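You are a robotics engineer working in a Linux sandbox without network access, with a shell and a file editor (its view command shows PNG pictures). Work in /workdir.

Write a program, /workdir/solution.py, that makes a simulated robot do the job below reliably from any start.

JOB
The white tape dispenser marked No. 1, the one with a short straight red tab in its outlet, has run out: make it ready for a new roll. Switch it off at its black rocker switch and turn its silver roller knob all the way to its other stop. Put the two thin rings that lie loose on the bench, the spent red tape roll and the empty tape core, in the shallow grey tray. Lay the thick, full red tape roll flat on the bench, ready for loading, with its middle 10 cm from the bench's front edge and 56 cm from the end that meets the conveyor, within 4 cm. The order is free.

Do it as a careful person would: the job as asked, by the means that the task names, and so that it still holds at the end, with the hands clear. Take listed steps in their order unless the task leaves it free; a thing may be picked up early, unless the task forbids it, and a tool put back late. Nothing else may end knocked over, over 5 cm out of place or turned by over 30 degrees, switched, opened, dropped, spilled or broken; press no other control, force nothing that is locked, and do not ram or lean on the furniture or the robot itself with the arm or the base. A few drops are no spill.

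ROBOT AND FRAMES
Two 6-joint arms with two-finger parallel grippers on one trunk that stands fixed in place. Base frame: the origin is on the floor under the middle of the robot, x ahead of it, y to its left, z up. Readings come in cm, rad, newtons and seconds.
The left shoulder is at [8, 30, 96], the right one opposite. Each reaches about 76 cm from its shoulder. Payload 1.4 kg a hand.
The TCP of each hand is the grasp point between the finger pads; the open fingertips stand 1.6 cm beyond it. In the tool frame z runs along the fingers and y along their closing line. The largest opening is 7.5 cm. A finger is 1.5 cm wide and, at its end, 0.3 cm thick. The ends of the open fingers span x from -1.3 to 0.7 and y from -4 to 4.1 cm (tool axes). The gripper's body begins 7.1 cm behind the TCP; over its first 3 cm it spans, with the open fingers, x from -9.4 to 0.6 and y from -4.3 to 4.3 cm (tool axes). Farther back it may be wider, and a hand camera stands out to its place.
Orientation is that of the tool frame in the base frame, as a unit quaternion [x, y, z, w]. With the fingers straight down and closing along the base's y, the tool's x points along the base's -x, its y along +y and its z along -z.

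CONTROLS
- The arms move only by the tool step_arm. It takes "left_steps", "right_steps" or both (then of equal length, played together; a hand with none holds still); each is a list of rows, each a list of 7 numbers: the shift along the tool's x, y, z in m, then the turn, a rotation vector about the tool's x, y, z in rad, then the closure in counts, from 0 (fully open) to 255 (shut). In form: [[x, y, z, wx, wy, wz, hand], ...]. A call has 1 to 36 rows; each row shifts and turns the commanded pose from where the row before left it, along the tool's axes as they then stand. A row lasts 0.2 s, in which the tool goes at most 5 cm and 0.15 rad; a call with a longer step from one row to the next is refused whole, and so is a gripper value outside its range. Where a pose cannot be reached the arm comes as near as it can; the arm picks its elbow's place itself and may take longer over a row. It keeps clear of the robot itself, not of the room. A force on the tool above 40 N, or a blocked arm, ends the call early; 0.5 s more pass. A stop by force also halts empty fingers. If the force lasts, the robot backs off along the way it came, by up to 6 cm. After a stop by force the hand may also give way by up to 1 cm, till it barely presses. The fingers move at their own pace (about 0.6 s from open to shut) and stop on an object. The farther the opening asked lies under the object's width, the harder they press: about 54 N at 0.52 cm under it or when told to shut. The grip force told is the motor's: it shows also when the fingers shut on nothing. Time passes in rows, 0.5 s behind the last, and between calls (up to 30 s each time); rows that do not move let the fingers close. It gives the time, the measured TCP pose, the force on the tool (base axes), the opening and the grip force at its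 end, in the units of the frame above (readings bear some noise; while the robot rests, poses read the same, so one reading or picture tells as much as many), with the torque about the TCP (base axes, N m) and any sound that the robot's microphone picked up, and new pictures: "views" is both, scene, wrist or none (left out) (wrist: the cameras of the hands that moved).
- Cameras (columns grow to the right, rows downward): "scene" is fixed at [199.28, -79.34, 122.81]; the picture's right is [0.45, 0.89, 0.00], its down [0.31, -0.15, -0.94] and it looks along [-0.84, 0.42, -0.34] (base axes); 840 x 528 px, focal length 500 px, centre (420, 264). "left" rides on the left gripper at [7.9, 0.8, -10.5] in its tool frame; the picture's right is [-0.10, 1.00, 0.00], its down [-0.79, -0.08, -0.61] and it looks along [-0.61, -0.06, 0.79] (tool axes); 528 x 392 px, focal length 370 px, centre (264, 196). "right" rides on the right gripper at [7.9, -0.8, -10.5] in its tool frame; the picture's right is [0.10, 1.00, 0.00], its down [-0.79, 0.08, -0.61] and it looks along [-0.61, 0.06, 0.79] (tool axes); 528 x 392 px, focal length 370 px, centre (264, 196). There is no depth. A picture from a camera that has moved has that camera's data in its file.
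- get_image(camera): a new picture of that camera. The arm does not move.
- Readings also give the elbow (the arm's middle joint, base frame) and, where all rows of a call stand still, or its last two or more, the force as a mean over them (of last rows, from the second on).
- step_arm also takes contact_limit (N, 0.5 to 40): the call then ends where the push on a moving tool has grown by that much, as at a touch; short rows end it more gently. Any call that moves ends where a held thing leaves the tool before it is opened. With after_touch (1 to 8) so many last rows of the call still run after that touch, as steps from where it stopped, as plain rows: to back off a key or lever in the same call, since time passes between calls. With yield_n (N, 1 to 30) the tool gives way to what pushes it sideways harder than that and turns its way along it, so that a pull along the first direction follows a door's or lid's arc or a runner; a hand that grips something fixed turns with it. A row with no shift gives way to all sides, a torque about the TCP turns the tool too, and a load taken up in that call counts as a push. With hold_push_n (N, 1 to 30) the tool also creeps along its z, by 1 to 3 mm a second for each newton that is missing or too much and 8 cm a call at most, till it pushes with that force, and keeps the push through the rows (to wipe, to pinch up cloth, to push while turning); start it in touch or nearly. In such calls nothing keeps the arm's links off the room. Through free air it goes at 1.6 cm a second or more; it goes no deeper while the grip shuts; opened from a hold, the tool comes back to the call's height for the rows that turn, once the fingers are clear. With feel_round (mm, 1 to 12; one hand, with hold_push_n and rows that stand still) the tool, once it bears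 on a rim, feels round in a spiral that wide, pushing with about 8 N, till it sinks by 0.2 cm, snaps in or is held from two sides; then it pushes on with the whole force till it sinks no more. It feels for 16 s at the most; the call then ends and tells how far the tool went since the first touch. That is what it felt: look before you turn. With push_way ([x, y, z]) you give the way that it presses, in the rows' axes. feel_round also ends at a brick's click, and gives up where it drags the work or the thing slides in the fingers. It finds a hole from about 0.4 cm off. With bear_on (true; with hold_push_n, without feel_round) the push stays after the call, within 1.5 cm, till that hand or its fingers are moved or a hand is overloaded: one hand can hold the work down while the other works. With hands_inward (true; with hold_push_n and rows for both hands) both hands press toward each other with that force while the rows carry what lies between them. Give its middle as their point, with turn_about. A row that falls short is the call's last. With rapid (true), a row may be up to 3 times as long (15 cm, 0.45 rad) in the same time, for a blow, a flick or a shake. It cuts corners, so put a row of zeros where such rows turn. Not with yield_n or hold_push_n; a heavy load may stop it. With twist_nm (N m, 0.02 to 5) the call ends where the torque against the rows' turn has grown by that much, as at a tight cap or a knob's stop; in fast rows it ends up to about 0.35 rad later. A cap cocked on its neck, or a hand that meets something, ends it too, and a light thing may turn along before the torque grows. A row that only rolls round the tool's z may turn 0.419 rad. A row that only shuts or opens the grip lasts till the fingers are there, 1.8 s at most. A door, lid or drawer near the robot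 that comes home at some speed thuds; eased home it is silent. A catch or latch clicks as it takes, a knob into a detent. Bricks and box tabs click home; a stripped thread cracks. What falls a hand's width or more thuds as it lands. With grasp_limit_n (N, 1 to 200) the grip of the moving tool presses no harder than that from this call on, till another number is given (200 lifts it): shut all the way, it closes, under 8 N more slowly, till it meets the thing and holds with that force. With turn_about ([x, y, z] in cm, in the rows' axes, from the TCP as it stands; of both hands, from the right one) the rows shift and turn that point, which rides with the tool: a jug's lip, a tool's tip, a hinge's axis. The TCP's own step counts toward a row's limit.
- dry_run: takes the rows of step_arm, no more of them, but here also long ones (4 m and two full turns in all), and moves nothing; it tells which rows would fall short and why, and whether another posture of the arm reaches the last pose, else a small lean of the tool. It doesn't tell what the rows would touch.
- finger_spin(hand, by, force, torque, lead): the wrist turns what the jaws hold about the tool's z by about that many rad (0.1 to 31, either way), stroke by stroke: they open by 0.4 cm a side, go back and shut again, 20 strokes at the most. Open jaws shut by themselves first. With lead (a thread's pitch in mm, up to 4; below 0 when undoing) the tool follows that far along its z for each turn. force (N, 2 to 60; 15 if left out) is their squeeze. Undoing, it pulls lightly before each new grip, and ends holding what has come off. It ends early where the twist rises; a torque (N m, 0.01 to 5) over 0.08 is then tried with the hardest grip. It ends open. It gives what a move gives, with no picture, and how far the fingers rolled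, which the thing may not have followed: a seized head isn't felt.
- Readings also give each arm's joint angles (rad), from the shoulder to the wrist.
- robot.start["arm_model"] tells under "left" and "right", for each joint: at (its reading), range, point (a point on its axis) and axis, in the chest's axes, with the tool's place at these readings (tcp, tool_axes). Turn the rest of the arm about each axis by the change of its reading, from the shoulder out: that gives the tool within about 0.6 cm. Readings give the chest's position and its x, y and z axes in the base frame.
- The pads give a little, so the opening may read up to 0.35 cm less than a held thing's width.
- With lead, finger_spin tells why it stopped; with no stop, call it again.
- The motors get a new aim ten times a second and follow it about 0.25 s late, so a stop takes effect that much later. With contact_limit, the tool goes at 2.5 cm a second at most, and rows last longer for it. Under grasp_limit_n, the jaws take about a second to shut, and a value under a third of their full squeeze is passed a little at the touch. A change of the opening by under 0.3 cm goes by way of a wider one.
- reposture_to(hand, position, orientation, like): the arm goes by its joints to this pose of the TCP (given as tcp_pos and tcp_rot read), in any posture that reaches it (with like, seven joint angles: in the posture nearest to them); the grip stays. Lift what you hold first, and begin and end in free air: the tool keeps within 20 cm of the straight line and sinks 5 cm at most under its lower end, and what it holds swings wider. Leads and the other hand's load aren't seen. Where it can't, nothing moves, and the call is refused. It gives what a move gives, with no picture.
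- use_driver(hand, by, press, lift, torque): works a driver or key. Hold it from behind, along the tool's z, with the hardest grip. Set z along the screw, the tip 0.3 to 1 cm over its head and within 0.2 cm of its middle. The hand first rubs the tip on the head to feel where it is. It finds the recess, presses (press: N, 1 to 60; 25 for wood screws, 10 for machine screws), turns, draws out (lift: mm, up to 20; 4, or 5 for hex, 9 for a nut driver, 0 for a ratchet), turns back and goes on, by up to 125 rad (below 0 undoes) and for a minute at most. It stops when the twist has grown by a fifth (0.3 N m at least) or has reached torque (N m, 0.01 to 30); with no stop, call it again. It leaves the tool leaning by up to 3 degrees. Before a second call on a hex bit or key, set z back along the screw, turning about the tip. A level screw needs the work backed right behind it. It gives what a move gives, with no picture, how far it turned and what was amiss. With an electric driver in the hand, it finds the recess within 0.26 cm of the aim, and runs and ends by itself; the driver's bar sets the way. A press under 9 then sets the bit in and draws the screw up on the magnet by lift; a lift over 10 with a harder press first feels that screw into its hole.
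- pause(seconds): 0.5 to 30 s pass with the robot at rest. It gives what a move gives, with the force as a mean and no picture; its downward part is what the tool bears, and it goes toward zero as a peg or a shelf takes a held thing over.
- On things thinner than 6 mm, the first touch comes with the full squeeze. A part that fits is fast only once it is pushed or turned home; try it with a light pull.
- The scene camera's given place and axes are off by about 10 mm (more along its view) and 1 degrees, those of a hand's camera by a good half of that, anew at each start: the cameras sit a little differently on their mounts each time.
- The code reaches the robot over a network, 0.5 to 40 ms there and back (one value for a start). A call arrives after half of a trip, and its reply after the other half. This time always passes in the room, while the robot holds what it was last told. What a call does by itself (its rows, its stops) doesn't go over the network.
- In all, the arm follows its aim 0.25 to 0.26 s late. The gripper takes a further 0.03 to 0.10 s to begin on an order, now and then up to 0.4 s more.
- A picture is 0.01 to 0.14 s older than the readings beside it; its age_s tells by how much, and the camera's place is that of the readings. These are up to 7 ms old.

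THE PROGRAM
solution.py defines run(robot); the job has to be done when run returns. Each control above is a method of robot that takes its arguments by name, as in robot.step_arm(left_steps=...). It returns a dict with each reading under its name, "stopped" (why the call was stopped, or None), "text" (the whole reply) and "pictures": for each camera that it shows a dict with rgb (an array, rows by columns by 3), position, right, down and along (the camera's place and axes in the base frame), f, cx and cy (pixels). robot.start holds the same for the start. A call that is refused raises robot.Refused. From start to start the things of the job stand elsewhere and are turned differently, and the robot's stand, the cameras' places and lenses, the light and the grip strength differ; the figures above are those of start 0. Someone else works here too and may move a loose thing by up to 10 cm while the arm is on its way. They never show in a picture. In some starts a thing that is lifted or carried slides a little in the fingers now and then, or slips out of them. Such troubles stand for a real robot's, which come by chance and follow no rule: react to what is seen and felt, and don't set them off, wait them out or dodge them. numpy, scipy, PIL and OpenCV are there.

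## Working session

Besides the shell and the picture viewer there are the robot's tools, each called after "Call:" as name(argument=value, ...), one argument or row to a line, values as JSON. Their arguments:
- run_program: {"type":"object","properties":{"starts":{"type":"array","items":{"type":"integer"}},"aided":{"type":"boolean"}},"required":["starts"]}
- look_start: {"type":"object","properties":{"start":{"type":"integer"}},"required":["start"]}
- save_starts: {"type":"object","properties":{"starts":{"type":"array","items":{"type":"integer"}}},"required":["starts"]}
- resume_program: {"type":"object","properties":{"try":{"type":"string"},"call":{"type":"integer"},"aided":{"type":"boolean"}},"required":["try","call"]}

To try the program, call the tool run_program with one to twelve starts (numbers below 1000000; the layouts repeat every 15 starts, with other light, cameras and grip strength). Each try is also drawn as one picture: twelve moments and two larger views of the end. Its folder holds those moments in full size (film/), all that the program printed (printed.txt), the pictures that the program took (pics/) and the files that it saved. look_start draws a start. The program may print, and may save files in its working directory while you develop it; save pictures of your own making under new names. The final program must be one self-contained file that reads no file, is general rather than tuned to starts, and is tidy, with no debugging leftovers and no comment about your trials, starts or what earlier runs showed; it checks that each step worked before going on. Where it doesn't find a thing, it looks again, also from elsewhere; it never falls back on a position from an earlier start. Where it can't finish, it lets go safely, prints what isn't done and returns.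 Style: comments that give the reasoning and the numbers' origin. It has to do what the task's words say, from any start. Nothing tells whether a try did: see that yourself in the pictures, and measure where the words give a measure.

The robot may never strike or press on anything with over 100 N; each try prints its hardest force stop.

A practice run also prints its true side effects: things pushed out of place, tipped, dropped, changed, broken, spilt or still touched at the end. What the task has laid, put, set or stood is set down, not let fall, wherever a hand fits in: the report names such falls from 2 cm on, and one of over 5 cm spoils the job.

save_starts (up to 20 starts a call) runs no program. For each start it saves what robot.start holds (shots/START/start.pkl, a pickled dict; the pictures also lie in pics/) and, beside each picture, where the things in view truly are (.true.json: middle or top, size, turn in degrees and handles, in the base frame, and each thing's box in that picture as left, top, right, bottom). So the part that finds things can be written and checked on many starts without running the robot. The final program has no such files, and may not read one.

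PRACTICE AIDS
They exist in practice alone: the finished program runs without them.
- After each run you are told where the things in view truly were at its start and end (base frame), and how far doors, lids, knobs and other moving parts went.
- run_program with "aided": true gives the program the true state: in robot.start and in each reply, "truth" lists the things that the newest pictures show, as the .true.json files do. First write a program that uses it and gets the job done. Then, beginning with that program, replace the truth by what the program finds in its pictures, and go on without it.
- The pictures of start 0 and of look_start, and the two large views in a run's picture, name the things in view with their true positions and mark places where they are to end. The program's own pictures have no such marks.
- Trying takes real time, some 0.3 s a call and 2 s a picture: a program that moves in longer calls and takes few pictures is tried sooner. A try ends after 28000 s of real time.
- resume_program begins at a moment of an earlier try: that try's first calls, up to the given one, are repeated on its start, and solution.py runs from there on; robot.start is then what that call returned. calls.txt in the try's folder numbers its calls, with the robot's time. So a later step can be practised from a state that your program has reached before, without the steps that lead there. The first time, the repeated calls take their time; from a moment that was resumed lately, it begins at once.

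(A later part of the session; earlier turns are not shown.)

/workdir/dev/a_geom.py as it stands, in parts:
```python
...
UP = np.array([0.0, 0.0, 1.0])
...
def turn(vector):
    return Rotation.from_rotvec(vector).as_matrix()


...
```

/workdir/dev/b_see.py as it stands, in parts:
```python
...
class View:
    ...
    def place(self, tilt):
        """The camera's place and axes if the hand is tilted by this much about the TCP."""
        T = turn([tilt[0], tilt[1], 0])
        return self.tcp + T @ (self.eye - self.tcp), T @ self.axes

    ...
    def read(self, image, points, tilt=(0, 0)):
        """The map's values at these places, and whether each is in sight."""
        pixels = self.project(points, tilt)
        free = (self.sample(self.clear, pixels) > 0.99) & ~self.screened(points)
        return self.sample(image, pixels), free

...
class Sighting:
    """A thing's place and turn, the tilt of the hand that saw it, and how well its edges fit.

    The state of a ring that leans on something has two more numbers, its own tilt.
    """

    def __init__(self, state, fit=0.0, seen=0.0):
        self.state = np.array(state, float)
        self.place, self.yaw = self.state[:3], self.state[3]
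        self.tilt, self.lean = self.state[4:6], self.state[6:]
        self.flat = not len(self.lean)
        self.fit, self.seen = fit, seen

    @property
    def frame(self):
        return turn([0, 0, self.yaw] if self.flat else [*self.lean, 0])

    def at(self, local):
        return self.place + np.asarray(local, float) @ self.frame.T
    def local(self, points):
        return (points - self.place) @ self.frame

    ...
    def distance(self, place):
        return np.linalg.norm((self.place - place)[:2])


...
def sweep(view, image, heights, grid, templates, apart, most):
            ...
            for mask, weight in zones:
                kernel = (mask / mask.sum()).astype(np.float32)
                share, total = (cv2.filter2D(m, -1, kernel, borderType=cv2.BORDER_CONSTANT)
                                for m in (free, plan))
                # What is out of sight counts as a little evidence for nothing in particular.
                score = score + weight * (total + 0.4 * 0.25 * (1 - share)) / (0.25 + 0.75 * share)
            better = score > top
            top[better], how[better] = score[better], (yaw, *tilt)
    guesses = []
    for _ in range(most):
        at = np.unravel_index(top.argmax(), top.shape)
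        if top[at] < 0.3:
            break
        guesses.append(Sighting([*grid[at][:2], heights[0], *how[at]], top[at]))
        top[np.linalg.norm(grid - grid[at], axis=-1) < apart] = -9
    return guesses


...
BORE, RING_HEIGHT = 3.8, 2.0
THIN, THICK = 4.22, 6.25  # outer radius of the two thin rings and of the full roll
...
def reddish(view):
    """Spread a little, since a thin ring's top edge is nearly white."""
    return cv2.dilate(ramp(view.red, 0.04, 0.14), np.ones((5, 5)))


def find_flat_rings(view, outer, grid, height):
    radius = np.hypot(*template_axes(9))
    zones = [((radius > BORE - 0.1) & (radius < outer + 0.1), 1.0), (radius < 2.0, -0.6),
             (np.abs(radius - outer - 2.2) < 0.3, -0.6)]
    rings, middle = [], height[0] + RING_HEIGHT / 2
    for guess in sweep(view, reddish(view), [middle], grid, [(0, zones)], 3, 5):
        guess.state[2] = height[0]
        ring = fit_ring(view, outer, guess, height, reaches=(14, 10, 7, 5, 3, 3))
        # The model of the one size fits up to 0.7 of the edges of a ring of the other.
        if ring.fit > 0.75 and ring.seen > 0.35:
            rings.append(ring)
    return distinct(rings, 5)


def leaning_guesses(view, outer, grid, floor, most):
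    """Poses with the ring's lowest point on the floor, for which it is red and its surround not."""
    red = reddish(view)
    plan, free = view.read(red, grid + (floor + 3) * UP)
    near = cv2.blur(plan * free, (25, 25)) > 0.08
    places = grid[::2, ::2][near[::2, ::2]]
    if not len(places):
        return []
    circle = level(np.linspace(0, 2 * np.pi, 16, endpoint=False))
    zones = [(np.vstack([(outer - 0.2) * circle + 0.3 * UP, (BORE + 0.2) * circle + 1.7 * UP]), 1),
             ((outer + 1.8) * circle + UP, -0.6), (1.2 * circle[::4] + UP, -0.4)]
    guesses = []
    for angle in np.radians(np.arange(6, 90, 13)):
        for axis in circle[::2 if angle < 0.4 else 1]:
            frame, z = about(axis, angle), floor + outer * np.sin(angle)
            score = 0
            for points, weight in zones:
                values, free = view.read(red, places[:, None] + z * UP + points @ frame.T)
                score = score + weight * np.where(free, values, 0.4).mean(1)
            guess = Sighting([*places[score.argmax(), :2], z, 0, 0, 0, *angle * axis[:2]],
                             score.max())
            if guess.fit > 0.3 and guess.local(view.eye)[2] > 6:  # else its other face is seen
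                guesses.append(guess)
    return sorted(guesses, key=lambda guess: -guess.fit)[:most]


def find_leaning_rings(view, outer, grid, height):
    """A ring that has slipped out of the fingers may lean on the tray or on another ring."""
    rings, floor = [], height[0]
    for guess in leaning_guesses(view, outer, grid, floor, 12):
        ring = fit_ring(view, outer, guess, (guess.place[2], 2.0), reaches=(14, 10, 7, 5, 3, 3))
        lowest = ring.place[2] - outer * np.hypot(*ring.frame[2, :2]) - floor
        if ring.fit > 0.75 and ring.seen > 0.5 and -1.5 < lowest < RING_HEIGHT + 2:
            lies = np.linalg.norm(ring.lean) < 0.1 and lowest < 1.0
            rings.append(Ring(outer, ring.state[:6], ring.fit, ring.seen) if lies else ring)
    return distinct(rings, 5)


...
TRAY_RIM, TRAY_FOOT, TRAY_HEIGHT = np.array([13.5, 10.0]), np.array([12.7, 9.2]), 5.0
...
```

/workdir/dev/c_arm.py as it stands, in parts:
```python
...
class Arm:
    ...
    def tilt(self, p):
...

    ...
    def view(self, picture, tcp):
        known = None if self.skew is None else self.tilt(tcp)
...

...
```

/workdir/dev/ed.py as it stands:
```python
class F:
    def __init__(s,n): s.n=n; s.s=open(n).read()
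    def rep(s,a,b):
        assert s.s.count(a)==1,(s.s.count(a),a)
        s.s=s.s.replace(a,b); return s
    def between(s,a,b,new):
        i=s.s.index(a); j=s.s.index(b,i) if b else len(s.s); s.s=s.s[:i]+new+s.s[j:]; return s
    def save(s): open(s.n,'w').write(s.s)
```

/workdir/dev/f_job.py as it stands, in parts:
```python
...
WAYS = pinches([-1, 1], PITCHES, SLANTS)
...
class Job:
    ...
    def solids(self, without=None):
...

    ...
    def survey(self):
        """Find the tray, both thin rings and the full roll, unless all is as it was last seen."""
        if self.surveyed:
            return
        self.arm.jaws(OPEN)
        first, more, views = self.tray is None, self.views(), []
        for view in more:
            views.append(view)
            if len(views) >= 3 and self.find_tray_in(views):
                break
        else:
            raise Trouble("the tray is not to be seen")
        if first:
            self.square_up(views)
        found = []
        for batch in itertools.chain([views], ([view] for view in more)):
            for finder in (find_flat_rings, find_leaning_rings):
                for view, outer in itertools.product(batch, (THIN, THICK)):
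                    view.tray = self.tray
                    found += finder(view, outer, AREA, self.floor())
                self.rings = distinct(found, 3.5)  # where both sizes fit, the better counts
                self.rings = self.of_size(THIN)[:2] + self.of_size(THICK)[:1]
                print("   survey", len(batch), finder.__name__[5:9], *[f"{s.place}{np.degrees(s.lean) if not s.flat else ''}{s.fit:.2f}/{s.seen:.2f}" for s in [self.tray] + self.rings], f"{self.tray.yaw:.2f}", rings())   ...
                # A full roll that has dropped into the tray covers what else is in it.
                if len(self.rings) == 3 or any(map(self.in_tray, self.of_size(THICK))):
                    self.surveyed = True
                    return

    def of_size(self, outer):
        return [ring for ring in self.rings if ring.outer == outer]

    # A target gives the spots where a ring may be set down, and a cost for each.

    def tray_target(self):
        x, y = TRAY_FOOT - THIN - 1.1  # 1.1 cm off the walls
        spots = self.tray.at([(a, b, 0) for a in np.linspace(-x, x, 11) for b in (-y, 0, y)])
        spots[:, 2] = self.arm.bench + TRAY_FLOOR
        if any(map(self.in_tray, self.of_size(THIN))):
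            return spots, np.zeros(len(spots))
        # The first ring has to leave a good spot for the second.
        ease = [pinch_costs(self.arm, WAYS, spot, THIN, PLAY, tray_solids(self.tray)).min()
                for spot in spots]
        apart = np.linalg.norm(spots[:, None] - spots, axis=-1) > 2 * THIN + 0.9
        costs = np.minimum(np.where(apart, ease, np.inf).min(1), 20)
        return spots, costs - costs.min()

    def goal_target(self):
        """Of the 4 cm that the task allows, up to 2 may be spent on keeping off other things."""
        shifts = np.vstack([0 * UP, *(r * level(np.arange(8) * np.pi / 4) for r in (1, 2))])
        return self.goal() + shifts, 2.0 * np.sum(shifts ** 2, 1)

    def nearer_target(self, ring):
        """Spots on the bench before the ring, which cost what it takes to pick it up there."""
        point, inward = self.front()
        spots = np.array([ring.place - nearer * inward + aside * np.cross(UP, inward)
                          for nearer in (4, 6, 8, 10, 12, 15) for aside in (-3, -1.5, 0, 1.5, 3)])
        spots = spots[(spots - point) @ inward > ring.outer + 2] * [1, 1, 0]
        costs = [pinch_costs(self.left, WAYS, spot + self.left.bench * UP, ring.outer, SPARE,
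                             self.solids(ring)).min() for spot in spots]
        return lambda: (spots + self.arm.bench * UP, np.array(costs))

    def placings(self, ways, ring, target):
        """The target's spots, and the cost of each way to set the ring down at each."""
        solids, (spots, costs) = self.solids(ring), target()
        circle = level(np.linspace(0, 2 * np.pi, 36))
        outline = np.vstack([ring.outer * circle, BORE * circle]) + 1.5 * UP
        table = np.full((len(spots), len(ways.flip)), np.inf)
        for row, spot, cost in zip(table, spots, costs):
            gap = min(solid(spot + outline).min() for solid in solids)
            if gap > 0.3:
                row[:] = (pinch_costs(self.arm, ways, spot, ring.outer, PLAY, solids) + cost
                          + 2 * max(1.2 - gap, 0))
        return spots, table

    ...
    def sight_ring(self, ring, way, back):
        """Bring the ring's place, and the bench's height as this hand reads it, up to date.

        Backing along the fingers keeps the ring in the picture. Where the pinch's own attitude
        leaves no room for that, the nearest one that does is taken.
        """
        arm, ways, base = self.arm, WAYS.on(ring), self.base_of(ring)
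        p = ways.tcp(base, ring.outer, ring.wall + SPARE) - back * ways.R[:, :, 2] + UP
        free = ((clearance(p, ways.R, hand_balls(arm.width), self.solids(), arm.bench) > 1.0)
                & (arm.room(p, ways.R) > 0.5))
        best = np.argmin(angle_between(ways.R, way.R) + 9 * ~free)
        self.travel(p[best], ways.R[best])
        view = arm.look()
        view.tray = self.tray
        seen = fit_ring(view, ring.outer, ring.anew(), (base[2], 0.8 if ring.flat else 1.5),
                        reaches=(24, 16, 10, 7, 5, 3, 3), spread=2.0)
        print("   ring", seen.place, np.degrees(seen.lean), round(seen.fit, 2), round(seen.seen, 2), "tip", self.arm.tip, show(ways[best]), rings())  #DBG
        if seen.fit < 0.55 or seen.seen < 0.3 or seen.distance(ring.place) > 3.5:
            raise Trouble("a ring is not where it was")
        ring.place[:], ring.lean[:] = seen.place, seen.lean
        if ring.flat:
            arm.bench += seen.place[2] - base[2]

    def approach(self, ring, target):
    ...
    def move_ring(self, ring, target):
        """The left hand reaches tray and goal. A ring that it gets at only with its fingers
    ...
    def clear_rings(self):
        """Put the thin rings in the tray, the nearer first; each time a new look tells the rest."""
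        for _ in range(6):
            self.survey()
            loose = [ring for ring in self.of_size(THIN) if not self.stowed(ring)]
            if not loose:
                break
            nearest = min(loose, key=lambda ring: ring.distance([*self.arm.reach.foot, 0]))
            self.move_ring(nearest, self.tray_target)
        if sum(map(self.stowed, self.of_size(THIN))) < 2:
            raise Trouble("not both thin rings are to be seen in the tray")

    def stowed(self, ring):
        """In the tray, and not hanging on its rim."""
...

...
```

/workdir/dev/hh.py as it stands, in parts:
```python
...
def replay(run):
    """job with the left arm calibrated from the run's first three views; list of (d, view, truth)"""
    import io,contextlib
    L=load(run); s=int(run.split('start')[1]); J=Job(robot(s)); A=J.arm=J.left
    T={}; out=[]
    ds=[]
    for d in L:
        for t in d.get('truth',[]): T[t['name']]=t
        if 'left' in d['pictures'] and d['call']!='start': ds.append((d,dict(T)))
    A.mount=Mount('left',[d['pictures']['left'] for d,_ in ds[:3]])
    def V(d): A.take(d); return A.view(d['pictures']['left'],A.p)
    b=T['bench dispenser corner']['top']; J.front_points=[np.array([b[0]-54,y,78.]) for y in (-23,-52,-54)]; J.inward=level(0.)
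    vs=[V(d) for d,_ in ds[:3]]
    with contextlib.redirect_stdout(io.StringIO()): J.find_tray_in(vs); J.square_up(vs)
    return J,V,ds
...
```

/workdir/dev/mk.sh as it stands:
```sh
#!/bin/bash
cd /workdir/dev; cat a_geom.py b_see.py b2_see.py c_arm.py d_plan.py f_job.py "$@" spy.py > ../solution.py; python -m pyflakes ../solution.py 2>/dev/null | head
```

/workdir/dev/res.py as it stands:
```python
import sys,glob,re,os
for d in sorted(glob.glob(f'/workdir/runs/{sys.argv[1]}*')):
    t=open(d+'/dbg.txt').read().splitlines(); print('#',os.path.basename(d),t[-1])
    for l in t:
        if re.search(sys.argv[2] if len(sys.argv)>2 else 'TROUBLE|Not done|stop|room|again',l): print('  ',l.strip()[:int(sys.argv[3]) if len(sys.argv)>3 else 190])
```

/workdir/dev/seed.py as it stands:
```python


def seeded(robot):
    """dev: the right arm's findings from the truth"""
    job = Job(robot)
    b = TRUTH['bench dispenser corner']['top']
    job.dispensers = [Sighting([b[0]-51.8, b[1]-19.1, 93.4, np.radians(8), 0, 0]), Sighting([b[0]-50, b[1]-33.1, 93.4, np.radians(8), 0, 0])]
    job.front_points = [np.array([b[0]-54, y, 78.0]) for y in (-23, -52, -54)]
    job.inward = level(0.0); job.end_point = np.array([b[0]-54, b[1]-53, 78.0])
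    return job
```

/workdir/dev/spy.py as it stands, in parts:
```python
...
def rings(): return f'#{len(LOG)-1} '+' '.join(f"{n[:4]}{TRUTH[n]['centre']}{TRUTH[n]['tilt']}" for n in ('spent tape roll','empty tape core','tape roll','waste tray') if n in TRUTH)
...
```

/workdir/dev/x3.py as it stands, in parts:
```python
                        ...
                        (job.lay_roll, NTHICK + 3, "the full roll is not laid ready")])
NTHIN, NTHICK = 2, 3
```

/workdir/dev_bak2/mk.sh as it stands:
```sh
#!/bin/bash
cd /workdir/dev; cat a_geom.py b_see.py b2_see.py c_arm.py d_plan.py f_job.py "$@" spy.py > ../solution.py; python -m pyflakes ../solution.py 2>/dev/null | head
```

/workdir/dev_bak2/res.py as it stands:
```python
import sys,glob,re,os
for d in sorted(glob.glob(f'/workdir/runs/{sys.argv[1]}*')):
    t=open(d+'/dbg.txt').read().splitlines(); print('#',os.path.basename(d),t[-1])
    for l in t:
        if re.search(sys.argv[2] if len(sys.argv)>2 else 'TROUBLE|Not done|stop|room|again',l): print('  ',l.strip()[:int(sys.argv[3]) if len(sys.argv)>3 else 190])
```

Call:
run_program(
  starts=[19,16],
  aided=true,
)

```text
start 19: the program crashed; ended at 0 s after 0 calls; force stops 0; side effects: none; picture: runs/013_start19/film.png
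truly, at the start (base frame, cm): first dispenser power switch middle [51.2, -31.1, 93.9], turned to 7.0 degrees (shut -7.0, open 7.0); first dispenser roller knob middle [50.8, -25.3, 94.6], turned to 70.0 degrees (shut -70.0, open 70.0); spent tape roll middle [54.5, -9.0, 79.0], turned -90.0 degrees; waste tray middle [65.0, 9.0, 80.5], turned -90.0 degrees; empty tape core middle [65.0, -9.0, 79.0], turned -90.0 degrees; tape roll middle [59.6, 27.6, 79.0], turned 177.0 degrees; tape tab middle [46.1, -25.9, 85.9], its own corners [[43.0, -25.3, 85.6], [43.3, -27.3, 85.6], [49.2, -26.5, 86.0], [48.9, -24.5, 86.0]], 100% lying open; second dispenser roller knob middle [52.6, -39.3, 94.6], turned to 70.0 degrees (shut -70.0, open 70.0); second dispenser power switch middle [53.0, -45.1, 93.9], turned to 7.0 degrees (shut -7.0, open 7.0); first tape dispenser middle [58.3, -25.9, 85.7], turned -82.0 degrees; tape scrap middle [50.5, -49.9, 78.0], its own corners [[48.3, -48.5, 78.1], [47.9, -50.2, 78.1], [52.7, -51.3, 78.0], [53.1, -49.5, 78.0]], 100% lying open; second tape dispenser middle [60.1, -39.9, 85.7], turned -82.0 degrees; first dispenser reel hub middle [66.5, -23.8, 91.0], turned to 0.0 degrees (shut 0.0, open 360.0); cable clip box middle [76.5, 30.4, 86.4], turned -89.0 degrees; cable clip box middle [76.5, 30.6, 83.2], turned -91.0 degrees; cloudy plastic tub middle [76.5, 30.5, 83.5], turned -90.0 degrees
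truly, at the end (base frame, cm): first dispenser power switch middle [51.2, -31.1, 93.9], turned to 7.0 degrees (shut -7.0, open 7.0); first dispenser roller knob middle [50.8, -25.3, 94.6], turned to 70.0 degrees (shut -70.0, open 70.0); spent tape roll middle [54.5, -9.0, 79.0], turned -90.0 degrees; waste tray middle [65.0, 9.0, 80.5], turned -90.0 degrees; empty tape core middle [65.0, -9.0, 79.0], turned -90.0 degrees; tape roll middle [59.6, 27.6, 79.0], turned 177.0 degrees; tape tab middle [46.1, -25.9, 85.9], its own corners [[43.0, -25.3, 85.6], [43.3, -27.3, 85.6], [49.2, -26.5, 86.0], [48.9, -24.5, 86.0]], 100% lying open; second dispenser roller knob middle [52.6, -39.3, 94.6], turned to 70.0 degrees (shut -70.0, open 70.0); second dispenser power switch middle [53.0, -45.1, 93.9], turned to 7.0 degrees (shut -7.0, open 7.0); first tape dispenser middle [58.3, -25.9, 85.7], turned -82.0 degrees; tape scrap middle [50.5, -49.9, 78.0], its own corners [[48.3, -48.5, 78.1], [47.9, -50.2, 78.1], [52.7, -51.3, 78.0], [53.1, -49.5, 78.0]], 100% lying open; second tape dispenser middle [60.1, -39.9, 85.7], turned -82.0 degrees; first dispenser reel hub middle [66.5, -23.8, 91.0], turned to 0.0 degrees (shut 0.0, open 360.0); cable clip box middle [76.5, 30.4, 86.4], turned -89.0 degrees; cable clip box middle [76.5, 30.6, 83.2], turned -91.0 degrees; cloudy plastic tub middle [76.5, 30.5, 83.5], turned -90.0 degrees
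truly, parts that move: first dispenser power switch turns from -7 (shut) to 7 (open) degrees: 7 at the start, 7 to 7 on the way, 7 at the end; first dispenser roller knob turns from -70 (shut) to 70 (open) degrees: 70 at the start, 70 to 70 on the way, 70 at the end; second dispenser roller knob turns from -70 (shut) to 70 (open) degrees: 70 at the start, 70 to 70 on the way, 70 at the end; second dispenser power switch turns from -7 (shut) to 7 (open) degrees: 7 at the start, 7 to 7 on the way, 7 at the end; first dispenser reel hub turns from 0 (shut) to 360 (open) degrees: 0 at the start, 0 to 0 on the way, 0 at the end
calls 1 time 0.0 real 0 cpu 0
Traceback (most recent call last):
  File "solution.py", line 1758, in run
    try: _run(Spy(robot))
         ~~~~^^^^^^^^^^^^
  File "solution.py", line 1720, in run
    job = seeded(robot)
  File "solution.py", line 1691, in seeded
    b = TRUTH['bench dispenser corner']['top']
        ~~~~~^^^^^^^^^^^^^^^^^^^^^^^^^^
KeyError: 'bench dispenser corner'

start 16: the program crashed; ended at 0 s after 0 calls; force stops 0; side effects: none; picture: runs/013_start16/film.png
truly, at the start (base frame, cm): first dispenser roller knob middle [50.8, -20.3, 94.6], turned to 70.0 degrees (shut -70.0, open 70.0); spent tape roll middle [53.4, -5.4, 79.0], turned 0.0 degrees; waste tray middle [65.0, 14.0, 80.5], turned -90.0 degrees; empty tape core middle [65.0, -4.0, 79.0], turned -90.0 degrees; tape roll middle [53.5, 40.4, 79.0], turned -88.0 degrees; tape tab middle [46.1, -20.9, 85.9], its own corners [[43.0, -20.3, 85.6], [43.3, -22.3, 85.6], [49.2, -21.5, 86.0], [48.9, -19.5, 86.0]], 100% lying open; short tape strip middle [47.5, -34.9, 78.8], its own corners [[55.5, -32.9, 74.6], [55.7, -34.9, 74.6], [51.0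, -35.5, 86.0], [50.8, -33.5, 86.0]], 56% lying open; second dispenser roller knob middle [52.6, -34.3, 94.6], turned to 70.0 degrees (shut -70.0, open 70.0); first tape dispenser middle [58.3, -20.9, 85.7], turned -82.0 degrees; tape scrap middle [50.1, -49.6, 78.0], its own corners [[48.4, -49.1, 78.0], [48.9, -51.0, 78.0], [51.9, -50.1, 78.0], [51.3, -48.2, 78.0]], 100% lying open; second tape dispenser middle [60.1, -34.9, 85.7], turned -82.0 degrees; cable clip box middle [76.5, 35.4, 86.4], turned -89.0 degrees; first dispenser reel hub middle [66.5, -18.8, 91.0], turned to 0.0 degrees (shut 0.0, open 360.0); second dispenser reel hub middle [68.3, -32.8, 91.0], turned to 0.1 degrees (shut 0.0, open 360.0); cable clip box middle [76.5, 35.6, 83.2], turned -91.0 degrees; cloudy plastic tub middle [76.5, 35.5, 83.5], turned -90.0 degrees
truly, at the end (base frame, cm): first dispenser roller knob middle [50.8, -20.3, 94.6], turned to 70.0 degrees (shut -70.0, open 70.0); spent tape roll middle [53.4, -5.4, 79.0], turned 0.0 degrees; waste tray middle [65.0, 14.0, 80.5], turned -90.0 degrees; empty tape core middle [65.0, -4.0, 79.0], turned -90.0 degrees; tape roll middle [53.5, 40.4, 79.0], turned -88.0 degrees; tape tab middle [46.1, -20.9, 85.9], its own corners [[43.0, -20.3, 85.6], [43.3, -22.3, 85.6], [49.2, -21.5, 86.0], [48.9, -19.5, 86.0]], 100% lying open; short tape strip middle [47.5, -34.9, 78.8], its own corners [[55.5, -32.9, 74.6], [55.7, -34.9, 74.6], [51.0, -35.5, 86.0], [50.8, -33.5, 86.0]], 56% lying open; second dispenser roller knob middle [52.6, -34.3, 94.6], turned to 70.0 degrees (shut -70.0, open 70.0); first tape dispenser middle [58.3, -20.9, 85.7], turned -82.0 degrees; tape scrap middle [50.1, -49.6, 78.0], its own corners [[48.4, -49.1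, 78.0], [48.9, -51.0, 78.0], [51.9, -50.1, 78.0], [51.3, -48.2, 78.0]], 100% lying open; second tape dispenser middle [60.1, -34.9, 85.7], turned -82.0 degrees; cable clip box middle [76.5, 35.4, 86.4], turned -89.0 degrees; first dispenser reel hub middle [66.5, -18.8, 91.0], turned to 0.0 degrees (shut 0.0, open 360.0); second dispenser reel hub middle [68.3, -32.8, 91.0], turned to 0.1 degrees (shut 0.0, open 360.0); cable clip box middle [76.5, 35.6, 83.2], turned -91.0 degrees; cloudy plastic tub middle [76.5, 35.5, 83.5], turned -90.0 degrees
truly, parts that move: first dispenser roller knob turns from -70 (shut) to 70 (open) degrees: 70 at the start, 70 to 70 on the way, 70 at the end; second dispenser roller knob turns from -70 (shut) to 70 (open) degrees: 70 at the start, 70 to 70 on the way, 70 at the end; first dispenser reel hub turns from 0 (shut) to 360 (open) degrees: 0 at the start, 0 to 0 on the way, 0 at the end; second dispenser reel hub turns from 0 (shut) to 360 (open) degrees: 0.1 at the start, 0.1 to 0.1 on the way, 0.1 at the end
calls 1 time 0.0 real 0 cpu 1
Traceback (most recent call last):
  File "solution.py", line 1758, in run
    try: _run(Spy(robot))
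         ~~~~^^^^^^^^^^^^
  File "solution.py", line 1720, in run
    job = seeded(robot)
  File "solution.py", line 1691, in seeded
    b = TRUTH['bench dispenser corner']['top']
        ~~~~~^^^^^^^^^^^^^^^^^^^^^^^^^^
KeyError: 'bench dispenser corner'
```

```bash
cd /workdir/dev; python - <<'E'
from ed import F
F('seed.py').rep("b = TRUTH['bench dispenser corner']['top']","d = TRUTH['first tape dispenser']['centre']; b = d[0] + 44.7, d[1] + 13.9").save()
F('hh.py').rep("b=T['bench dispenser corner']['top'];","c=T['first tape dispenser']['centre']; b=c[0]+44.7,c[1]+13.9;").save()
E
./mk.sh seed.py x3.py
```

```text
(no output)
```

Call:
run_program(
  starts=[19],
  aided=true,
)

```text
start 19: the program ran to its end; ended at 481 s after 257 calls; force stops 0; side effects: none; picture: runs/014_start19/film.png
truly, at the start (base frame, cm): first dispenser power switch middle [51.2, -31.1, 93.9], turned to 7.0 degrees (shut -7.0, open 7.0); first dispenser roller knob middle [50.8, -25.3, 94.6], turned to 70.0 degrees (shut -70.0, open 70.0); spent tape roll middle [54.5, -9.0, 79.0], turned -90.0 degrees; waste tray middle [65.0, 9.0, 80.5], turned -90.0 degrees; empty tape core middle [65.0, -9.0, 79.0], turned -90.0 degrees; tape roll middle [59.6, 27.6, 79.0], turned 177.0 degrees; tape tab middle [46.1, -25.9, 85.9], its own corners [[43.0, -25.3, 85.6], [43.3, -27.3, 85.6], [49.2, -26.5, 86.0], [48.9, -24.5, 86.0]], 100% lying open; second dispenser roller knob middle [52.6, -39.3, 94.6], turned to 70.0 degrees (shut -70.0, open 70.0); second dispenser power switch middle [53.0, -45.1, 93.9], turned to 7.0 degrees (shut -7.0, open 7.0); first tape dispenser middle [58.3, -25.9, 85.7], turned -82.0 degrees; tape scrap middle [50.5, -49.9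, 78.0], its own corners [[48.3, -48.5, 78.1], [47.9, -50.2, 78.1], [52.7, -51.3, 78.0], [53.1, -49.5, 78.0]], 100% lying open; second tape dispenser middle [60.1, -39.9, 85.7], turned -82.0 degrees; first dispenser reel hub middle [66.5, -23.8, 91.0], turned to 0.0 degrees (shut 0.0, open 360.0); cable clip box middle [76.5, 30.4, 86.4], turned -89.0 degrees; cable clip box middle [76.5, 30.6, 83.2], turned -91.0 degrees; cloudy plastic tub middle [76.5, 30.5, 83.5], turned -90.0 degrees
truly, at the end (base frame, cm): first dispenser power switch middle [51.2, -31.1, 93.9], turned to 7.0 degrees (shut -7.0, open 7.0); first dispenser roller knob middle [50.8, -25.3, 94.6], turned to 70.0 degrees (shut -70.0, open 70.0); spent tape roll middle [60.1, 9.7, 79.4], turned 85.0 degrees; waste tray middle [65.0, 9.0, 80.5], turned -90.0 degrees; empty tape core middle [65.0, -9.0, 79.0], turned -90.0 degrees; tape roll middle [59.6, 27.6, 79.0], turned 177.0 degrees; tape tab middle [46.1, -25.9, 85.9], its own corners [[43.0, -25.3, 85.6], [43.3, -27.3, 85.6], [49.2, -26.5, 86.0], [48.9, -24.5, 86.0]], 100% lying open; second dispenser roller knob middle [52.6, -39.3, 94.6], turned to 70.0 degrees (shut -70.0, open 70.0); first dispenser tab length key middle [55.6, -30.5, 93.6], slid to -0.0 (shut 0.0, open 0.2); first dispenser short length key middle [57.5, -30.2, 93.6], slid to -0.0 (shut 0.0, open 0.2); second dispenser power switch middle [53.0, -45.1, 93.9], turned to 7.0 degrees (shut -7.0, open 7.0); first tape dispenser middle [58.3, -25.9, 85.7], turned -82.0 degrees; first dispenser long length key middle [59.4, -30.0, 93.6], slid to -0.0 (shut 0.0, open 0.2); tape scrap middle [50.5, -49.9, 78.0], its own corners [[48.3, -48.5, 78.1], [47.9, -50.2, 78.1], [52.7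, -51.3, 78.0], [53.1, -49.5, 78.0]], 100% lying open; second tape dispenser middle [60.1, -39.9, 85.7], turned -82.0 degrees; second dispenser long length key middle [61.2, -44.0, 93.6], slid to -0.0 (shut 0.0, open 0.2)
truly, parts that move: first dispenser power switch turns from -7 (shut) to 7 (open) degrees: 7 at the start, 7 to 7 on the way, 7 at the end; first dispenser roller knob turns from -70 (shut) to 70 (open) degrees: 70 at the start, 70 to 70 on the way, 70 at the end; second dispenser roller knob turns from -70 (shut) to 70 (open) degrees: 70 at the start, 70 to 70 on the way, 70 at the end; second dispenser power switch turns from -7 (shut) to 7 (open) degrees: 7 at the start, 7 to 7 on the way, 7 at the end; first dispenser reel hub turns from 0 (shut) to 360 (open) degrees: 0 at the start, 0 to 0 on the way, 0 at the end; second dispenser reel hub turns from 0 (shut) to 360 (open) degrees: 0.1 at the start, 0.1 to 0.1 on the way, 0.1 at the end; first dispenser short length key slides from 0 (shut) to 2 (open) mm: -0 at the start, -0 to -0 on the way, -0 at the end; first dispenser long length key slides from 0 (shut) to 2 (open) mm: -0 at the start, -0 to -0 on the way, -0 at the end
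Not done: the thin rings are not both in the tray (the tray is not to be seen).
Not done: the full roll is not laid ready (the tray is not to be seen).
calls 258 time 480.7 real 635 cpu 140
```

```bash
cd /workdir/dev; cut -c1-250 ../runs/014_start19/dbg.txt | head -60
```

```text
== clear_rings
   mount left [-0.28  0.34 -0.31] 0.9289889
   front 1.0 [48.67 31.99 78.  ] [1. 0. 0.]
   front 0.99 [48.86  3.82 78.  ] [ 1.   -0.03  0.  ]
   front 0.76 [ 49.07 -10.31  78.  ] [ 1.   -0.02  0.  ]
   yaw [0.   0.04 0.02] (array([ 48.91, -17.25,  78.  ]), array([1., 0., 0.]))
   survey 3 flat [65.48  9.66 77.71]0.97/0.88 [54.82 -8.64 78.68]0.99/1.00 [65.55 -8.55 78.06]1.00/0.83 [59.4  28.41 78.45]0.96/1.00 0.02 #8 spen[54.5, -9.0, 79.0]0 empt[65.0, -9.0, 79.0]0 tape[59.6, 27.6, 79.0]0 wast[65.0, 9.0, 80.5]0
   pinch left 0.4 1.4 [f-1 p30 a190 s7]
   ring [54.91 -8.77 78.31] [] 0.98 0.77 tip [48.33 -3.47 90.2 ] [f-1 p30 a190 s7] #11 spen[54.5, -9.0, 79.0]0 empt[65.0, -9.0, 79.0]0 tape[59.6, 27.6, 79.0]0 wast[65.0, 9.0, 80.5]0
   ring [54.59 -9.07 78.34] [] 0.98 0.97 tip [49.46 -5.68 85.23] [f-1 p30 a190 s7] #13 spen[54.5, -9.0, 79.0]0 empt[65.0, -9.0, 79.0]0 tape[59.6, 27.6, 79.0]0 wast[65.0, 9.0, 80.5]0
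   down [ 0.14 -0.1   0.02] [-11.9   9.1   1.2]
   shut [ 0.22 -0.16 -0.27] [-1.1  0.4  1. ] 0.32
DROP -6.523669259181549 -10.202051833492586 [f-1 p30 a210 s7] #29 spen[58.3, -0.9, 84.0]0 empt[65.0, -9.0, 79.0]0 tape[59.6, 27.6, 79.0]0 wast[65.0, 9.0, 80.5]0
TROUBLE dropped on purpose #29 spen[58.3, -0.9, 84.0]0 empt[65.0, -9.0, 79.0]0 tape[59.6, 27.6, 79.0]0 wast[65.0, 9.0, 80.5]0
== clear_rings
   survey 3 flat [65.52  9.63 77.59]0.91/0.87 [58.94 -0.77 81.84]0.83/0.93 [65.28 -8.29 78.24]0.85/0.82 [58.62 28.53 78.91]0.99/1.00 0.02 #39 spen[58.3, -0.9, 84.0]0 empt[65.0, -9.0, 79.0]0 tape[59.6, 27.6, 79.0]0 wast[65.0, 9.0, 80.5]0
   pinch left 2.9 4.3 [f-1 p40 a250 s14]
   ring [58.67 -0.8  83.17] [] 0.96 1.0 tip [49.74 -4.07 89.3 ] [f-1 p40 a250 s14] #42 spen[58.3, -0.9, 84.0]0 empt[65.0, -9.0, 79.0]0 tape[59.6, 27.6, 79.0]0 wast[65.0, 9.0, 80.5]0
   ring [58.8  -0.58 83.18] [] 0.97 0.71 tip [52.51 -4.43 90.34] [f-1 p40 a250 s14] #45 spen[58.3, -0.9, 84.0]0 empt[65.0, -9.0, 79.0]0 tape[59.6, 27.6, 79.0]0 wast[65.0, 9.0, 80.5]0
   down [-0.13  0.11 -0.51] [-12.    9.5   0.5]
   shut [ 0.03 -0.05 -0.74] [-0.5  0.   0.8] 0.4
DROP -4.900917654127955 -8.343665157336517 [f-1 p40 a230 s0] #57 spen[60.1, 9.7, 79.4]180 empt[65.0, -9.0, 79.0]0 tape[59.6, 27.6, 79.0]0 wast[65.0, 9.0, 80.5]0
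TROUBLE dropped on purpose #57 spen[60.1, 9.7, 79.4]180 empt[65.0, -9.0, 79.0]0 tape[59.6, 27.6, 79.0]0 wast[65.0, 9.0, 80.5]0
== clear_rings
   survey 3 flat [59.45  9.86 82.69]0.60/0.82 0.03 #67 spen[60.1, 9.7, 79.4]180 empt[65.0, -9.0, 79.0]0 tape[59.6, 27.6, 79.0]0 wast[65.0, 9.0, 80.5]0
   survey 3 lean [59.45  9.86 82.69]0.60/0.82 0.03 #67 spen[60.1, 9.7, 79.4]180 empt[65.0, -9.0, 79.0]0 tape[59.6, 27.6, 79.0]0 wast[65.0, 9.0, 80.5]0
   survey 1 flat [59.45  9.86 83.18]0.60/0.82 0.03 #69 spen[60.1, 9.7, 79.4]180 empt[65.0, -9.0, 79.0]0 tape[59.6, 27.6, 79.0]0 wast[65.0, 9.0, 80.5]0
   survey 1 lean [59.45  9.86 83.18]0.60/0.82 0.03 #69 spen[60.1, 9.7, 79.4]180 empt[65.0, -9.0, 79.0]0 tape[59.6, 27.6, 79.0]0 wast[65.0, 9.0, 80.5]0
   survey 1 flat [59.45  9.86 83.18]0.60/0.82 0.03 #71 spen[60.1, 9.7, 79.4]180 empt[65.0, -9.0, 79.0]0 tape[59.6, 27.6, 79.0]0 wast[65.0, 9.0, 80.5]0
   survey 1 lean [59.45  9.86 83.18]0.60/0.82 0.03 #71 spen[60.1, 9.7, 79.4]180 empt[65.0, -9.0, 79.0]0 tape[59.6, 27.6, 79.0]0 wast[65.0, 9.0, 80.5]0
   survey 1 flat [59.45  9.86 83.18]0.60/0.82 0.03 #73 spen[60.1, 9.7, 79.4]180 empt[65.0, -9.0, 79.0]0 tape[59.6, 27.6, 79.0]0 wast[65.0, 9.0, 80.5]0
   survey 1 lean [59.45  9.86 83.18]0.60/0.82 0.03 #73 spen[60.1, 9.7, 79.4]180 empt[65.0, -9.0, 79.0]0 tape[59.6, 27.6, 79.0]0 wast[65.0, 9.0, 80.5]0
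   survey 1 flat [59.45  9.86 83.18]0.60/0.82 0.03 #75 spen[60.1, 9.7, 79.4]180 empt[65.0, -9.0, 79.0]0 tape[59.6, 27.6, 79.0]0 wast[65.0, 9.0, 80.5]0
   survey 1 lean [59.45  9.86 83.18]0.60/0.82 0.03 #75 spen[60.1, 9.7, 79.4]180 empt[65.0, -9.0, 79.0]0 tape[59.6, 27.6, 79.0]0 wast[65.0, 9.0, 80.5]0
   survey 1 flat [59.45  9.86 83.18]0.60/0.82 0.03 #78 spen[60.1, 9.7, 79.4]180 empt[65.0, -9.0, 79.0]0 tape[59.6, 27.6, 79.0]0 wast[65.0, 9.0, 80.5]0
   survey 1 lean [59.45  9.86 83.18]0.60/0.82 0.03 #78 spen[60.1, 9.7, 79.4]180 empt[65.0, -9.0, 79.0]0 tape[59.6, 27.6, 79.0]0 wast[65.0, 9.0, 80.5]0
TROUBLE not both thin rings are to be seen in the tray #78 spen[60.1, 9.7, 79.4]180 empt[65.0, -9.0, 79.0]0 tape[59.6, 27.6, 79.0]0 wast[65.0, 9.0, 80.5]0
== clear_rings
TROUBLE the tray is not to be seen #100 spen[60.1, 9.7, 79.4]180 empt[65.0, -9.0, 79.0]0 tape[59.6, 27.6, 79.0]0 wast[65.0, 9.0, 80.5]0
== clear_rings
TROUBLE the tray is not to be seen #122 spen[60.1, 9.7, 79.4]180 empt[65.0, -9.0, 79.0]0 tape[59.6, 27.6, 79.0]0 wast[65.0, 9.0, 80.5]0
Not done: the thin rings are not both in the tray (the tray is not to be seen).
== lay_roll
TROUBLE the tray is not to be seen #144 spen[60.1, 9.7, 79.4]180 empt[65.0, -9.0, 79.0]0 tape[59.6, 27.6, 79.0]0 wast[65.0, 9.0, 80.5]0
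== lay_roll
TROUBLE the tray is not to be seen #166 spen[60.1, 9.7, 79.4]180 empt[65.0, -9.0, 79.0]0 tape[59.6, 27.6, 79.0]0 wast[65.0, 9.0, 80.5]0
== lay_roll
TROUBLE the tray is not to be seen #188 spen[60.1, 9.7, 79.4]180 empt[65.0, -9.0, 79.0]0 tape[59.6, 27.6, 79.0]0 wast[65.0, 9.0, 80.5]0
== lay_roll
TROUBLE the tray is not to be seen #210 spen[60.1, 9.7, 79.4]180 empt[65.0, -9.0, 79.0]0 tape[59.6, 27.6, 79.0]0 wast[65.0, 9.0, 80.5]0
== lay_roll
TROUBLE the tray is not to be seen #232 spen[60.1, 9.7, 79.4]180 empt[65.0, -9.0, 79.0]0 tape[59.6, 27.6, 79.0]0 wast[65.0, 9.0, 80.5]0
== lay_roll
TROUBLE the tray is not to be seen #253 spen[60.1, 9.7, 79.4]180 empt[65.0, -9.0, 79.0]0 tape[59.6, 27.6, 79.0]0 wast[65.0, 9.0, 80.5]0
Not done: the full roll is not laid ready (the tray is not to be seen).
== park
calls 258 time 480.7 real 635 cpu 140
```

```bash
cd /workdir/dev; python - <<'E'
from ed import F
f=F('b_see.py')
f.rep('''        self.flat = not len(self.lean)
        self.fit, self.seen = fit, seen

''','''        self.fit, self.seen = fit, seen

    @property
    def flat(self):
        return not len(self.lean)

''')
f.rep('''    The state of a ring that leans on something has two more numbers, its own tilt.''','''    The state of a ring that lies or leans on another thing has two more numbers, its own tilt.''')
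f.rep('''        if ring.fit > 0.75 and ring.seen > 0.35:
            rings.append(ring)''','''        if ring.fit > 0.75 and ring.seen > 0.35 and ring.place[2] < height[0] + 2.2:
            rings.append(ring)''')
f.between('''    """Poses with the ring's lowest point''','''    red = reddish(view)''','''    """Poses, leaning from the floor or lying on ring or rim, that are red with no red round them."""
''')
f.between('''    guesses = []
    for angle in np.radians(np.arange(6''','''    return sorted(guesses''','''    poses = [(0 * UP, RING_HEIGHT), (0 * UP, TRAY_HEIGHT)]
    poses += [(angle * axis, outer * np.sin(angle)) for angle in np.radians(np.arange(6, 90, 13))
              for axis in circle[::2 if angle < 0.4 else 1]]
    guesses = []
    for lean, z in poses:
        score = 0
        for points, weight in zones:
            points = points @ turn(lean).T + (floor + z) * UP
            values, free = view.read(red, places[:, None] + points)
            score = score + weight * np.where(free, values, 0.4).mean(1)
        guess = Sighting([*places[score.argmax(), :2], floor + z, 0, 0, 0, *lean[:2]], score.max())
        if guess.fit > 0.3 and guess.local(view.eye)[2] > 6:  # else its other face is seen
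            guesses.append(guess)
''')
f.rep('-1.5 < lowest < RING_HEIGHT + 2:','-1.5 < lowest < TRAY_HEIGHT + 1.5:')
f.save()
f=F('f_job.py')
f.rep('''        ring.place[:], ring.lean[:] = seen.place, seen.lean
        if ring.flat:
            arm.bench += seen.place[2] - base[2]
''','''        ring.place[:], ring.lean = seen.place, seen.lean
        if ring.flat and seen.place[2] > base[2] + 1.5:  # it lies on another ring
            ring.lean = np.zeros(2)
        if ring.flat:
            arm.bench += seen.place[2] - base[2]
''')
f.rep('''                    self.surveyed = True
                    return
''','''                    if first:
                        self.arm.bench = np.median([ring.place[2] for ring in self.rings])
                    self.surveyed = True
                    return
''')
f.save()
E
./mk.sh seed.py x3.py
```

```text
(no output)
```

Call:
run_program(
  starts=[19],
  aided=true,
)

```text
start 19: the program ran to its end; ended at 268 s after 167 calls; force stops 0; side effects: none; picture: runs/015_start19/film.png
truly, at the start (base frame, cm): first dispenser power switch middle [51.2, -31.1, 93.9], turned to 7.0 degrees (shut -7.0, open 7.0); first dispenser roller knob middle [50.8, -25.3, 94.6], turned to 70.0 degrees (shut -70.0, open 70.0); spent tape roll middle [54.5, -9.0, 79.0], turned -90.0 degrees; waste tray middle [65.0, 9.0, 80.5], turned -90.0 degrees; empty tape core middle [65.0, -9.0, 79.0], turned -90.0 degrees; tape roll middle [59.6, 27.6, 79.0], turned 177.0 degrees; tape tab middle [46.1, -25.9, 85.9], its own corners [[43.0, -25.3, 85.6], [43.3, -27.3, 85.6], [49.2, -26.5, 86.0], [48.9, -24.5, 86.0]], 100% lying open; second dispenser roller knob middle [52.6, -39.3, 94.6], turned to 70.0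 degrees (shut -70.0, open 70.0); second dispenser power switch middle [53.0, -45.1, 93.9], turned to 7.0 degrees (shut -7.0, open 7.0); first tape dispenser middle [58.3, -25.9, 85.7], turned -82.0 degrees; tape scrap middle [50.5, -49.9, 78.0], its own corners [[48.3, -48.5, 78.1], [47.9, -50.2, 78.1], [52.7, -51.3, 78.0], [53.1, -49.5, 78.0]], 100% lying open; second tape dispenser middle [60.1, -39.9, 85.7], turned -82.0 degrees; first dispenser reel hub middle [66.5, -23.8, 91.0], turned to 0.0 degrees (shut 0.0, open 360.0); cable clip box middle [76.5, 30.4, 86.4], turned -89.0 degrees; cable clip box middle [76.5, 30.6, 83.2], turned -91.0 degrees; cloudy plastic tub middle [76.5, 30.5, 83.5], turned -90.0 degrees
truly, at the end (base frame, cm): first dispenser power switch middle [51.2, -31.1, 93.9], turned to 7.0 degrees (shut -7.0, open 7.0); first dispenser roller knob middle [50.8, -25.3, 94.6], turned to 70.0 degrees (shut -70.0, open 70.0); spent tape roll middle [64.6, 9.6, 79.4], turned 65.0 degrees; waste tray middle [65.0, 9.0, 80.5], turned -90.0 degrees; empty tape core middle [65.0, -9.0, 79.0], turned -90.0 degrees; tape roll middle [59.6, 27.6, 79.0], turned 177.0 degrees; tape tab middle [46.1, -25.9, 85.9], its own corners [[43.0, -25.3, 85.6], [43.3, -27.3, 85.6], [49.2, -26.5, 86.0], [48.9, -24.5, 86.0]], 100% lying open; short tape strip middle [47.5, -39.9, 78.8], its own corners [[55.5, -37.9, 74.6], [55.7, -39.9, 74.6], [51.0, -40.5, 86.0], [50.8, -38.5, 86.0]], 56% lying open; second dispenser roller knob middle [52.6, -39.3, 94.6], turned to 70.0 degrees (shut -70.0, open 70.0); first dispenser short length key middle [57.5, -30.2, 93.6], slid to -0.0 (shut 0.0, open 0.2); second dispenser power switch middle [53.0, -45.1, 93.9], turned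 to 7.0 degrees (shut -7.0, open 7.0); first tape dispenser middle [58.3, -25.9, 85.7], turned -82.0 degrees; first dispenser long length key middle [59.4, -30.0, 93.6], slid to -0.0 (shut 0.0, open 0.2); tape scrap middle [50.5, -49.9, 78.0], its own corners [[48.3, -48.5, 78.1], [47.9, -50.2, 78.1], [52.7, -51.3, 78.0], [53.1, -49.5, 78.0]], 100% lying open; second tape dispenser middle [60.1, -39.9, 85.7], turned -82.0 degrees; tape scrap middle [50.1, -54.6, 78.0], its own corners [[48.4, -54.1, 78.0], [48.9, -56.0, 78.0], [51.9, -55.1, 78.0], [51.3, -53.2, 78.0]], 100% lying open
truly, parts that move: first dispenser power switch turns from -7 (shut) to 7 (open) degrees: 7 at the start, 7 to 7 on the way, 7 at the end; first dispenser roller knob turns from -70 (shut) to 70 (open) degrees: 70 at the start, 70 to 70 on the way, 70 at the end; second dispenser roller knob turns from -70 (shut) to 70 (open) degrees: 70 at the start, 70 to 70 on the way, 70 at the end; second dispenser power switch turns from -7 (shut) to 7 (open) degrees: 7 at the start, 7 to 7 on the way, 7 at the end; first dispenser reel hub turns from 0 (shut) to 360 (open) degrees: 0 at the start, 0 to 0 on the way, 0 at the end; second dispenser reel hub turns from 0 (shut) to 360 (open) degrees: 0.1 at the start, 0.1 to 0.1 on the way, 0.1 at the end; first dispenser tab length key slides from 0 (shut) to 2 (open) mm: -0 at the start, -0 to -0 on the way, -0 at the end; first dispenser short length key slides from 0 (shut) to 2 (open) mm: -0 at the start, -0 to -0 on the way, -0 at the end
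Not done: the thin rings are not both in the tray (there is no way to take hold of a ring and set it down).
Not done: the full roll is not laid ready (there is no way to take hold of a ring and set it down).
calls 168 time 267.6 real 324 cpu 62
```

```bash
cd /workdir/dev; python res.py 015 'TROUBLE|DROP|Not done|stop|room|lean|ring .*\] \[ ?-?[0-9]|pinch|low|shut' 250
```

```text
# 015_start19 calls 168 time 267.6 real 324 cpu 62
   pinch left 0.5 1.4 [f-1 p30 a190 s7]
   shut [-0.06 -0.07 -0.27] [-5.6  5.2  1.7] 0.32
   DROP -6.523669259181549 -10.202051833492586 [f-1 p30 a210 s7] #29 spen[57.8, 1.1, 82.3]53 empt[65.0, -9.0, 79.0]0 tape[59.6, 27.6, 79.0]0 wast[65.0, 9.0, 80.5]0
   TROUBLE dropped on purpose #29 spen[57.8, 1.1, 82.3]53 empt[65.0, -9.0, 79.0]0 tape[59.6, 27.6, 79.0]0 wast[65.0, 9.0, 80.5]0
   survey 3 lean [65.49  9.54 77.58]0.91/0.86 [58.41  0.54 81.36][-52.79  -0.08]0.96/0.96 [65.23 -8.51 78.32]0.93/0.82 [59.51 28.47 77.91]1.00/1.00 0.01 #39 spen[57.8, 1.1, 82.3]53 empt[65.0, -9.0, 79.0]0 tape[59.6, 27.6, 79.0]0 wast[65.0, 9.0, 80.5]0
   pinch left 5.8 6.7 [f-1 p30 a260 s21]
   ring [58.42  0.43 81.61] [-53.13  -0.84] 0.93 0.68 tip [51.38  4.57 93.49] [f-1 p30 a260 s21] #42 spen[57.8, 1.1, 82.3]53 empt[65.0, -9.0, 79.0]0 tape[59.6, 27.6, 79.0]0 wast[65.0, 9.0, 80.5]0
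   ring [58.33  0.07 81.62] [-52.89  -0.7 ] 0.92 0.72 tip [53.53  2.58 91.03] [f-1 p30 a260 s21] #44 spen[57.8, 1.1, 82.3]53 empt[65.0, -9.0, 79.0]0 tape[59.6, 27.6, 79.0]0 wast[65.0, 9.0, 80.5]0
   shut [ 0.16 -0.71 -0.46] [-3.9  2.2  0.4] 0.32
   DROP -4.900917654127955 -8.343665157336517 [f-1 p30 a200 s7] #56 spen[64.6, 9.6, 79.4]180 empt[65.0, -9.0, 79.0]0 tape[59.6, 27.6, 79.0]0 wast[65.0, 9.0, 80.5]0
   TROUBLE dropped on purpose #56 spen[64.6, 9.6, 79.4]180 empt[65.0, -9.0, 79.0]0 tape[59.6, 27.6, 79.0]0 wast[65.0, 9.0, 80.5]0
   pinch left inf inf [f-1 p0 a0 s0]
   TROUBLE there is no way to take hold of a ring and set it down #67 spen[64.6, 9.6, 79.4]180 empt[65.0, -9.0, 79.0]0 tape[59.6, 27.6, 79.0]0 wast[65.0, 9.0, 80.5]0
   pinch left inf inf [f-1 p0 a0 s0]
   TROUBLE there is no way to take hold of a ring and set it down #79 spen[64.6, 9.6, 79.4]180 empt[65.0, -9.0, 79.0]0 tape[59.6, 27.6, 79.0]0 wast[65.0, 9.0, 80.5]0
   pinch left inf inf [f-1 p0 a0 s0]
   TROUBLE there is no way to take hold of a ring and set it down #91 spen[64.6, 9.6, 79.4]180 empt[65.0, -9.0, 79.0]0 tape[59.6, 27.6, 79.0]0 wast[65.0, 9.0, 80.5]0
   Not done: the thin rings are not both in the tray (there is no way to take hold of a ring and set it down).
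   pinch left inf inf [f-1 p0 a0 s0]
   TROUBLE there is no way to take hold of a ring and set it down #103 spen[64.6, 9.6, 79.4]180 empt[65.0, -9.0, 79.0]0 tape[59.6, 27.6, 79.0]0 wast[65.0, 9.0, 80.5]0
   pinch left inf inf [f-1 p0 a0 s0]
   TROUBLE there is no way to take hold of a ring and set it down #115 spen[64.6, 9.6, 79.4]180 empt[65.0, -9.0, 79.0]0 tape[59.6, 27.6, 79.0]0 wast[65.0, 9.0, 80.5]0
   pinch left inf inf [f-1 p0 a0 s0]
   TROUBLE there is no way to take hold of a ring and set it down #127 spen[64.6, 9.6, 79.4]180 empt[65.0, -9.0, 79.0]0 tape[59.6, 27.6, 79.0]0 wast[65.0, 9.0, 80.5]0
   pinch left inf inf [f-1 p0 a0 s0]
   TROUBLE there is no way to take hold of a ring and set it down #139 spen[64.6, 9.6, 79.4]180 empt[65.0, -9.0, 79.0]0 tape[59.6, 27.6, 79.0]0 wast[65.0, 9.0, 80.5]0
   pinch left inf inf [f-1 p0 a0 s0]
   TROUBLE there is no way to take hold of a ring and set it down #151 spen[64.6, 9.6, 79.4]180 empt[65.0, -9.0, 79.0]0 tape[59.6, 27.6, 79.0]0 wast[65.0, 9.0, 80.5]0
   pinch left inf inf [f-1 p0 a0 s0]
   TROUBLE there is no way to take hold of a ring and set it down #163 spen[64.6, 9.6, 79.4]180 empt[65.0, -9.0, 79.0]0 tape[59.6, 27.6, 79.0]0 wast[65.0, 9.0, 80.5]0
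   Not done: the full roll is not laid ready (there is no way to take hold of a ring and set it down).
```

```bash
cd /workdir/dev; python - <<'E'
from ed import F
f=F('f_job.py')
f.rep('    # A target gives the spots where a ring may be set down, and a cost for each.\n\n    def tray_target(self):','    # A target gives the spots where a ring may be set down, and a cost for each.\n\n    def tray_target(self, ring):')
f.rep('        if any(map(self.in_tray, self.of_size(THIN))):\n            return spots','        if any(self.stowed(other) for other in self.of_size(THIN) if other is not ring):\n            return spots')
f.rep('def goal_target(self):','def goal_target(self, _ring):')
f.rep('return lambda: (spots','return lambda _ring: (spots')
f.rep('self.solids(ring), target()','self.solids(ring), target(ring)')
f.between('''            loose = [ring for ring in self.of_size(THIN)''','''        if sum(map(self.stowed''','''            loose = [ring for ring in self.of_size(THIN) if not self.stowed(ring)]
            if not loose:
                break
            ring = min(loose, key=lambda one: (one.flat, one.distance([*self.arm.reach.foot, 0])))
            # One that has dropped into the tray's middle leaves no room, and is set aside first.
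            if self.placings(WAYS, ring, self.tray_target)[1].min() > 15:
                ring = next(filter(self.stowed, self.of_size(THIN)), ring)
            self.move_ring(ring, self.tray_target)
''')
f.save()
E
sed -i 's/NTHIN, NTHICK = 2, 3/NTHIN, NTHICK = 1, 4/' x3.py; ./mk.sh seed.py x3.py
```

```text
(no output)
```

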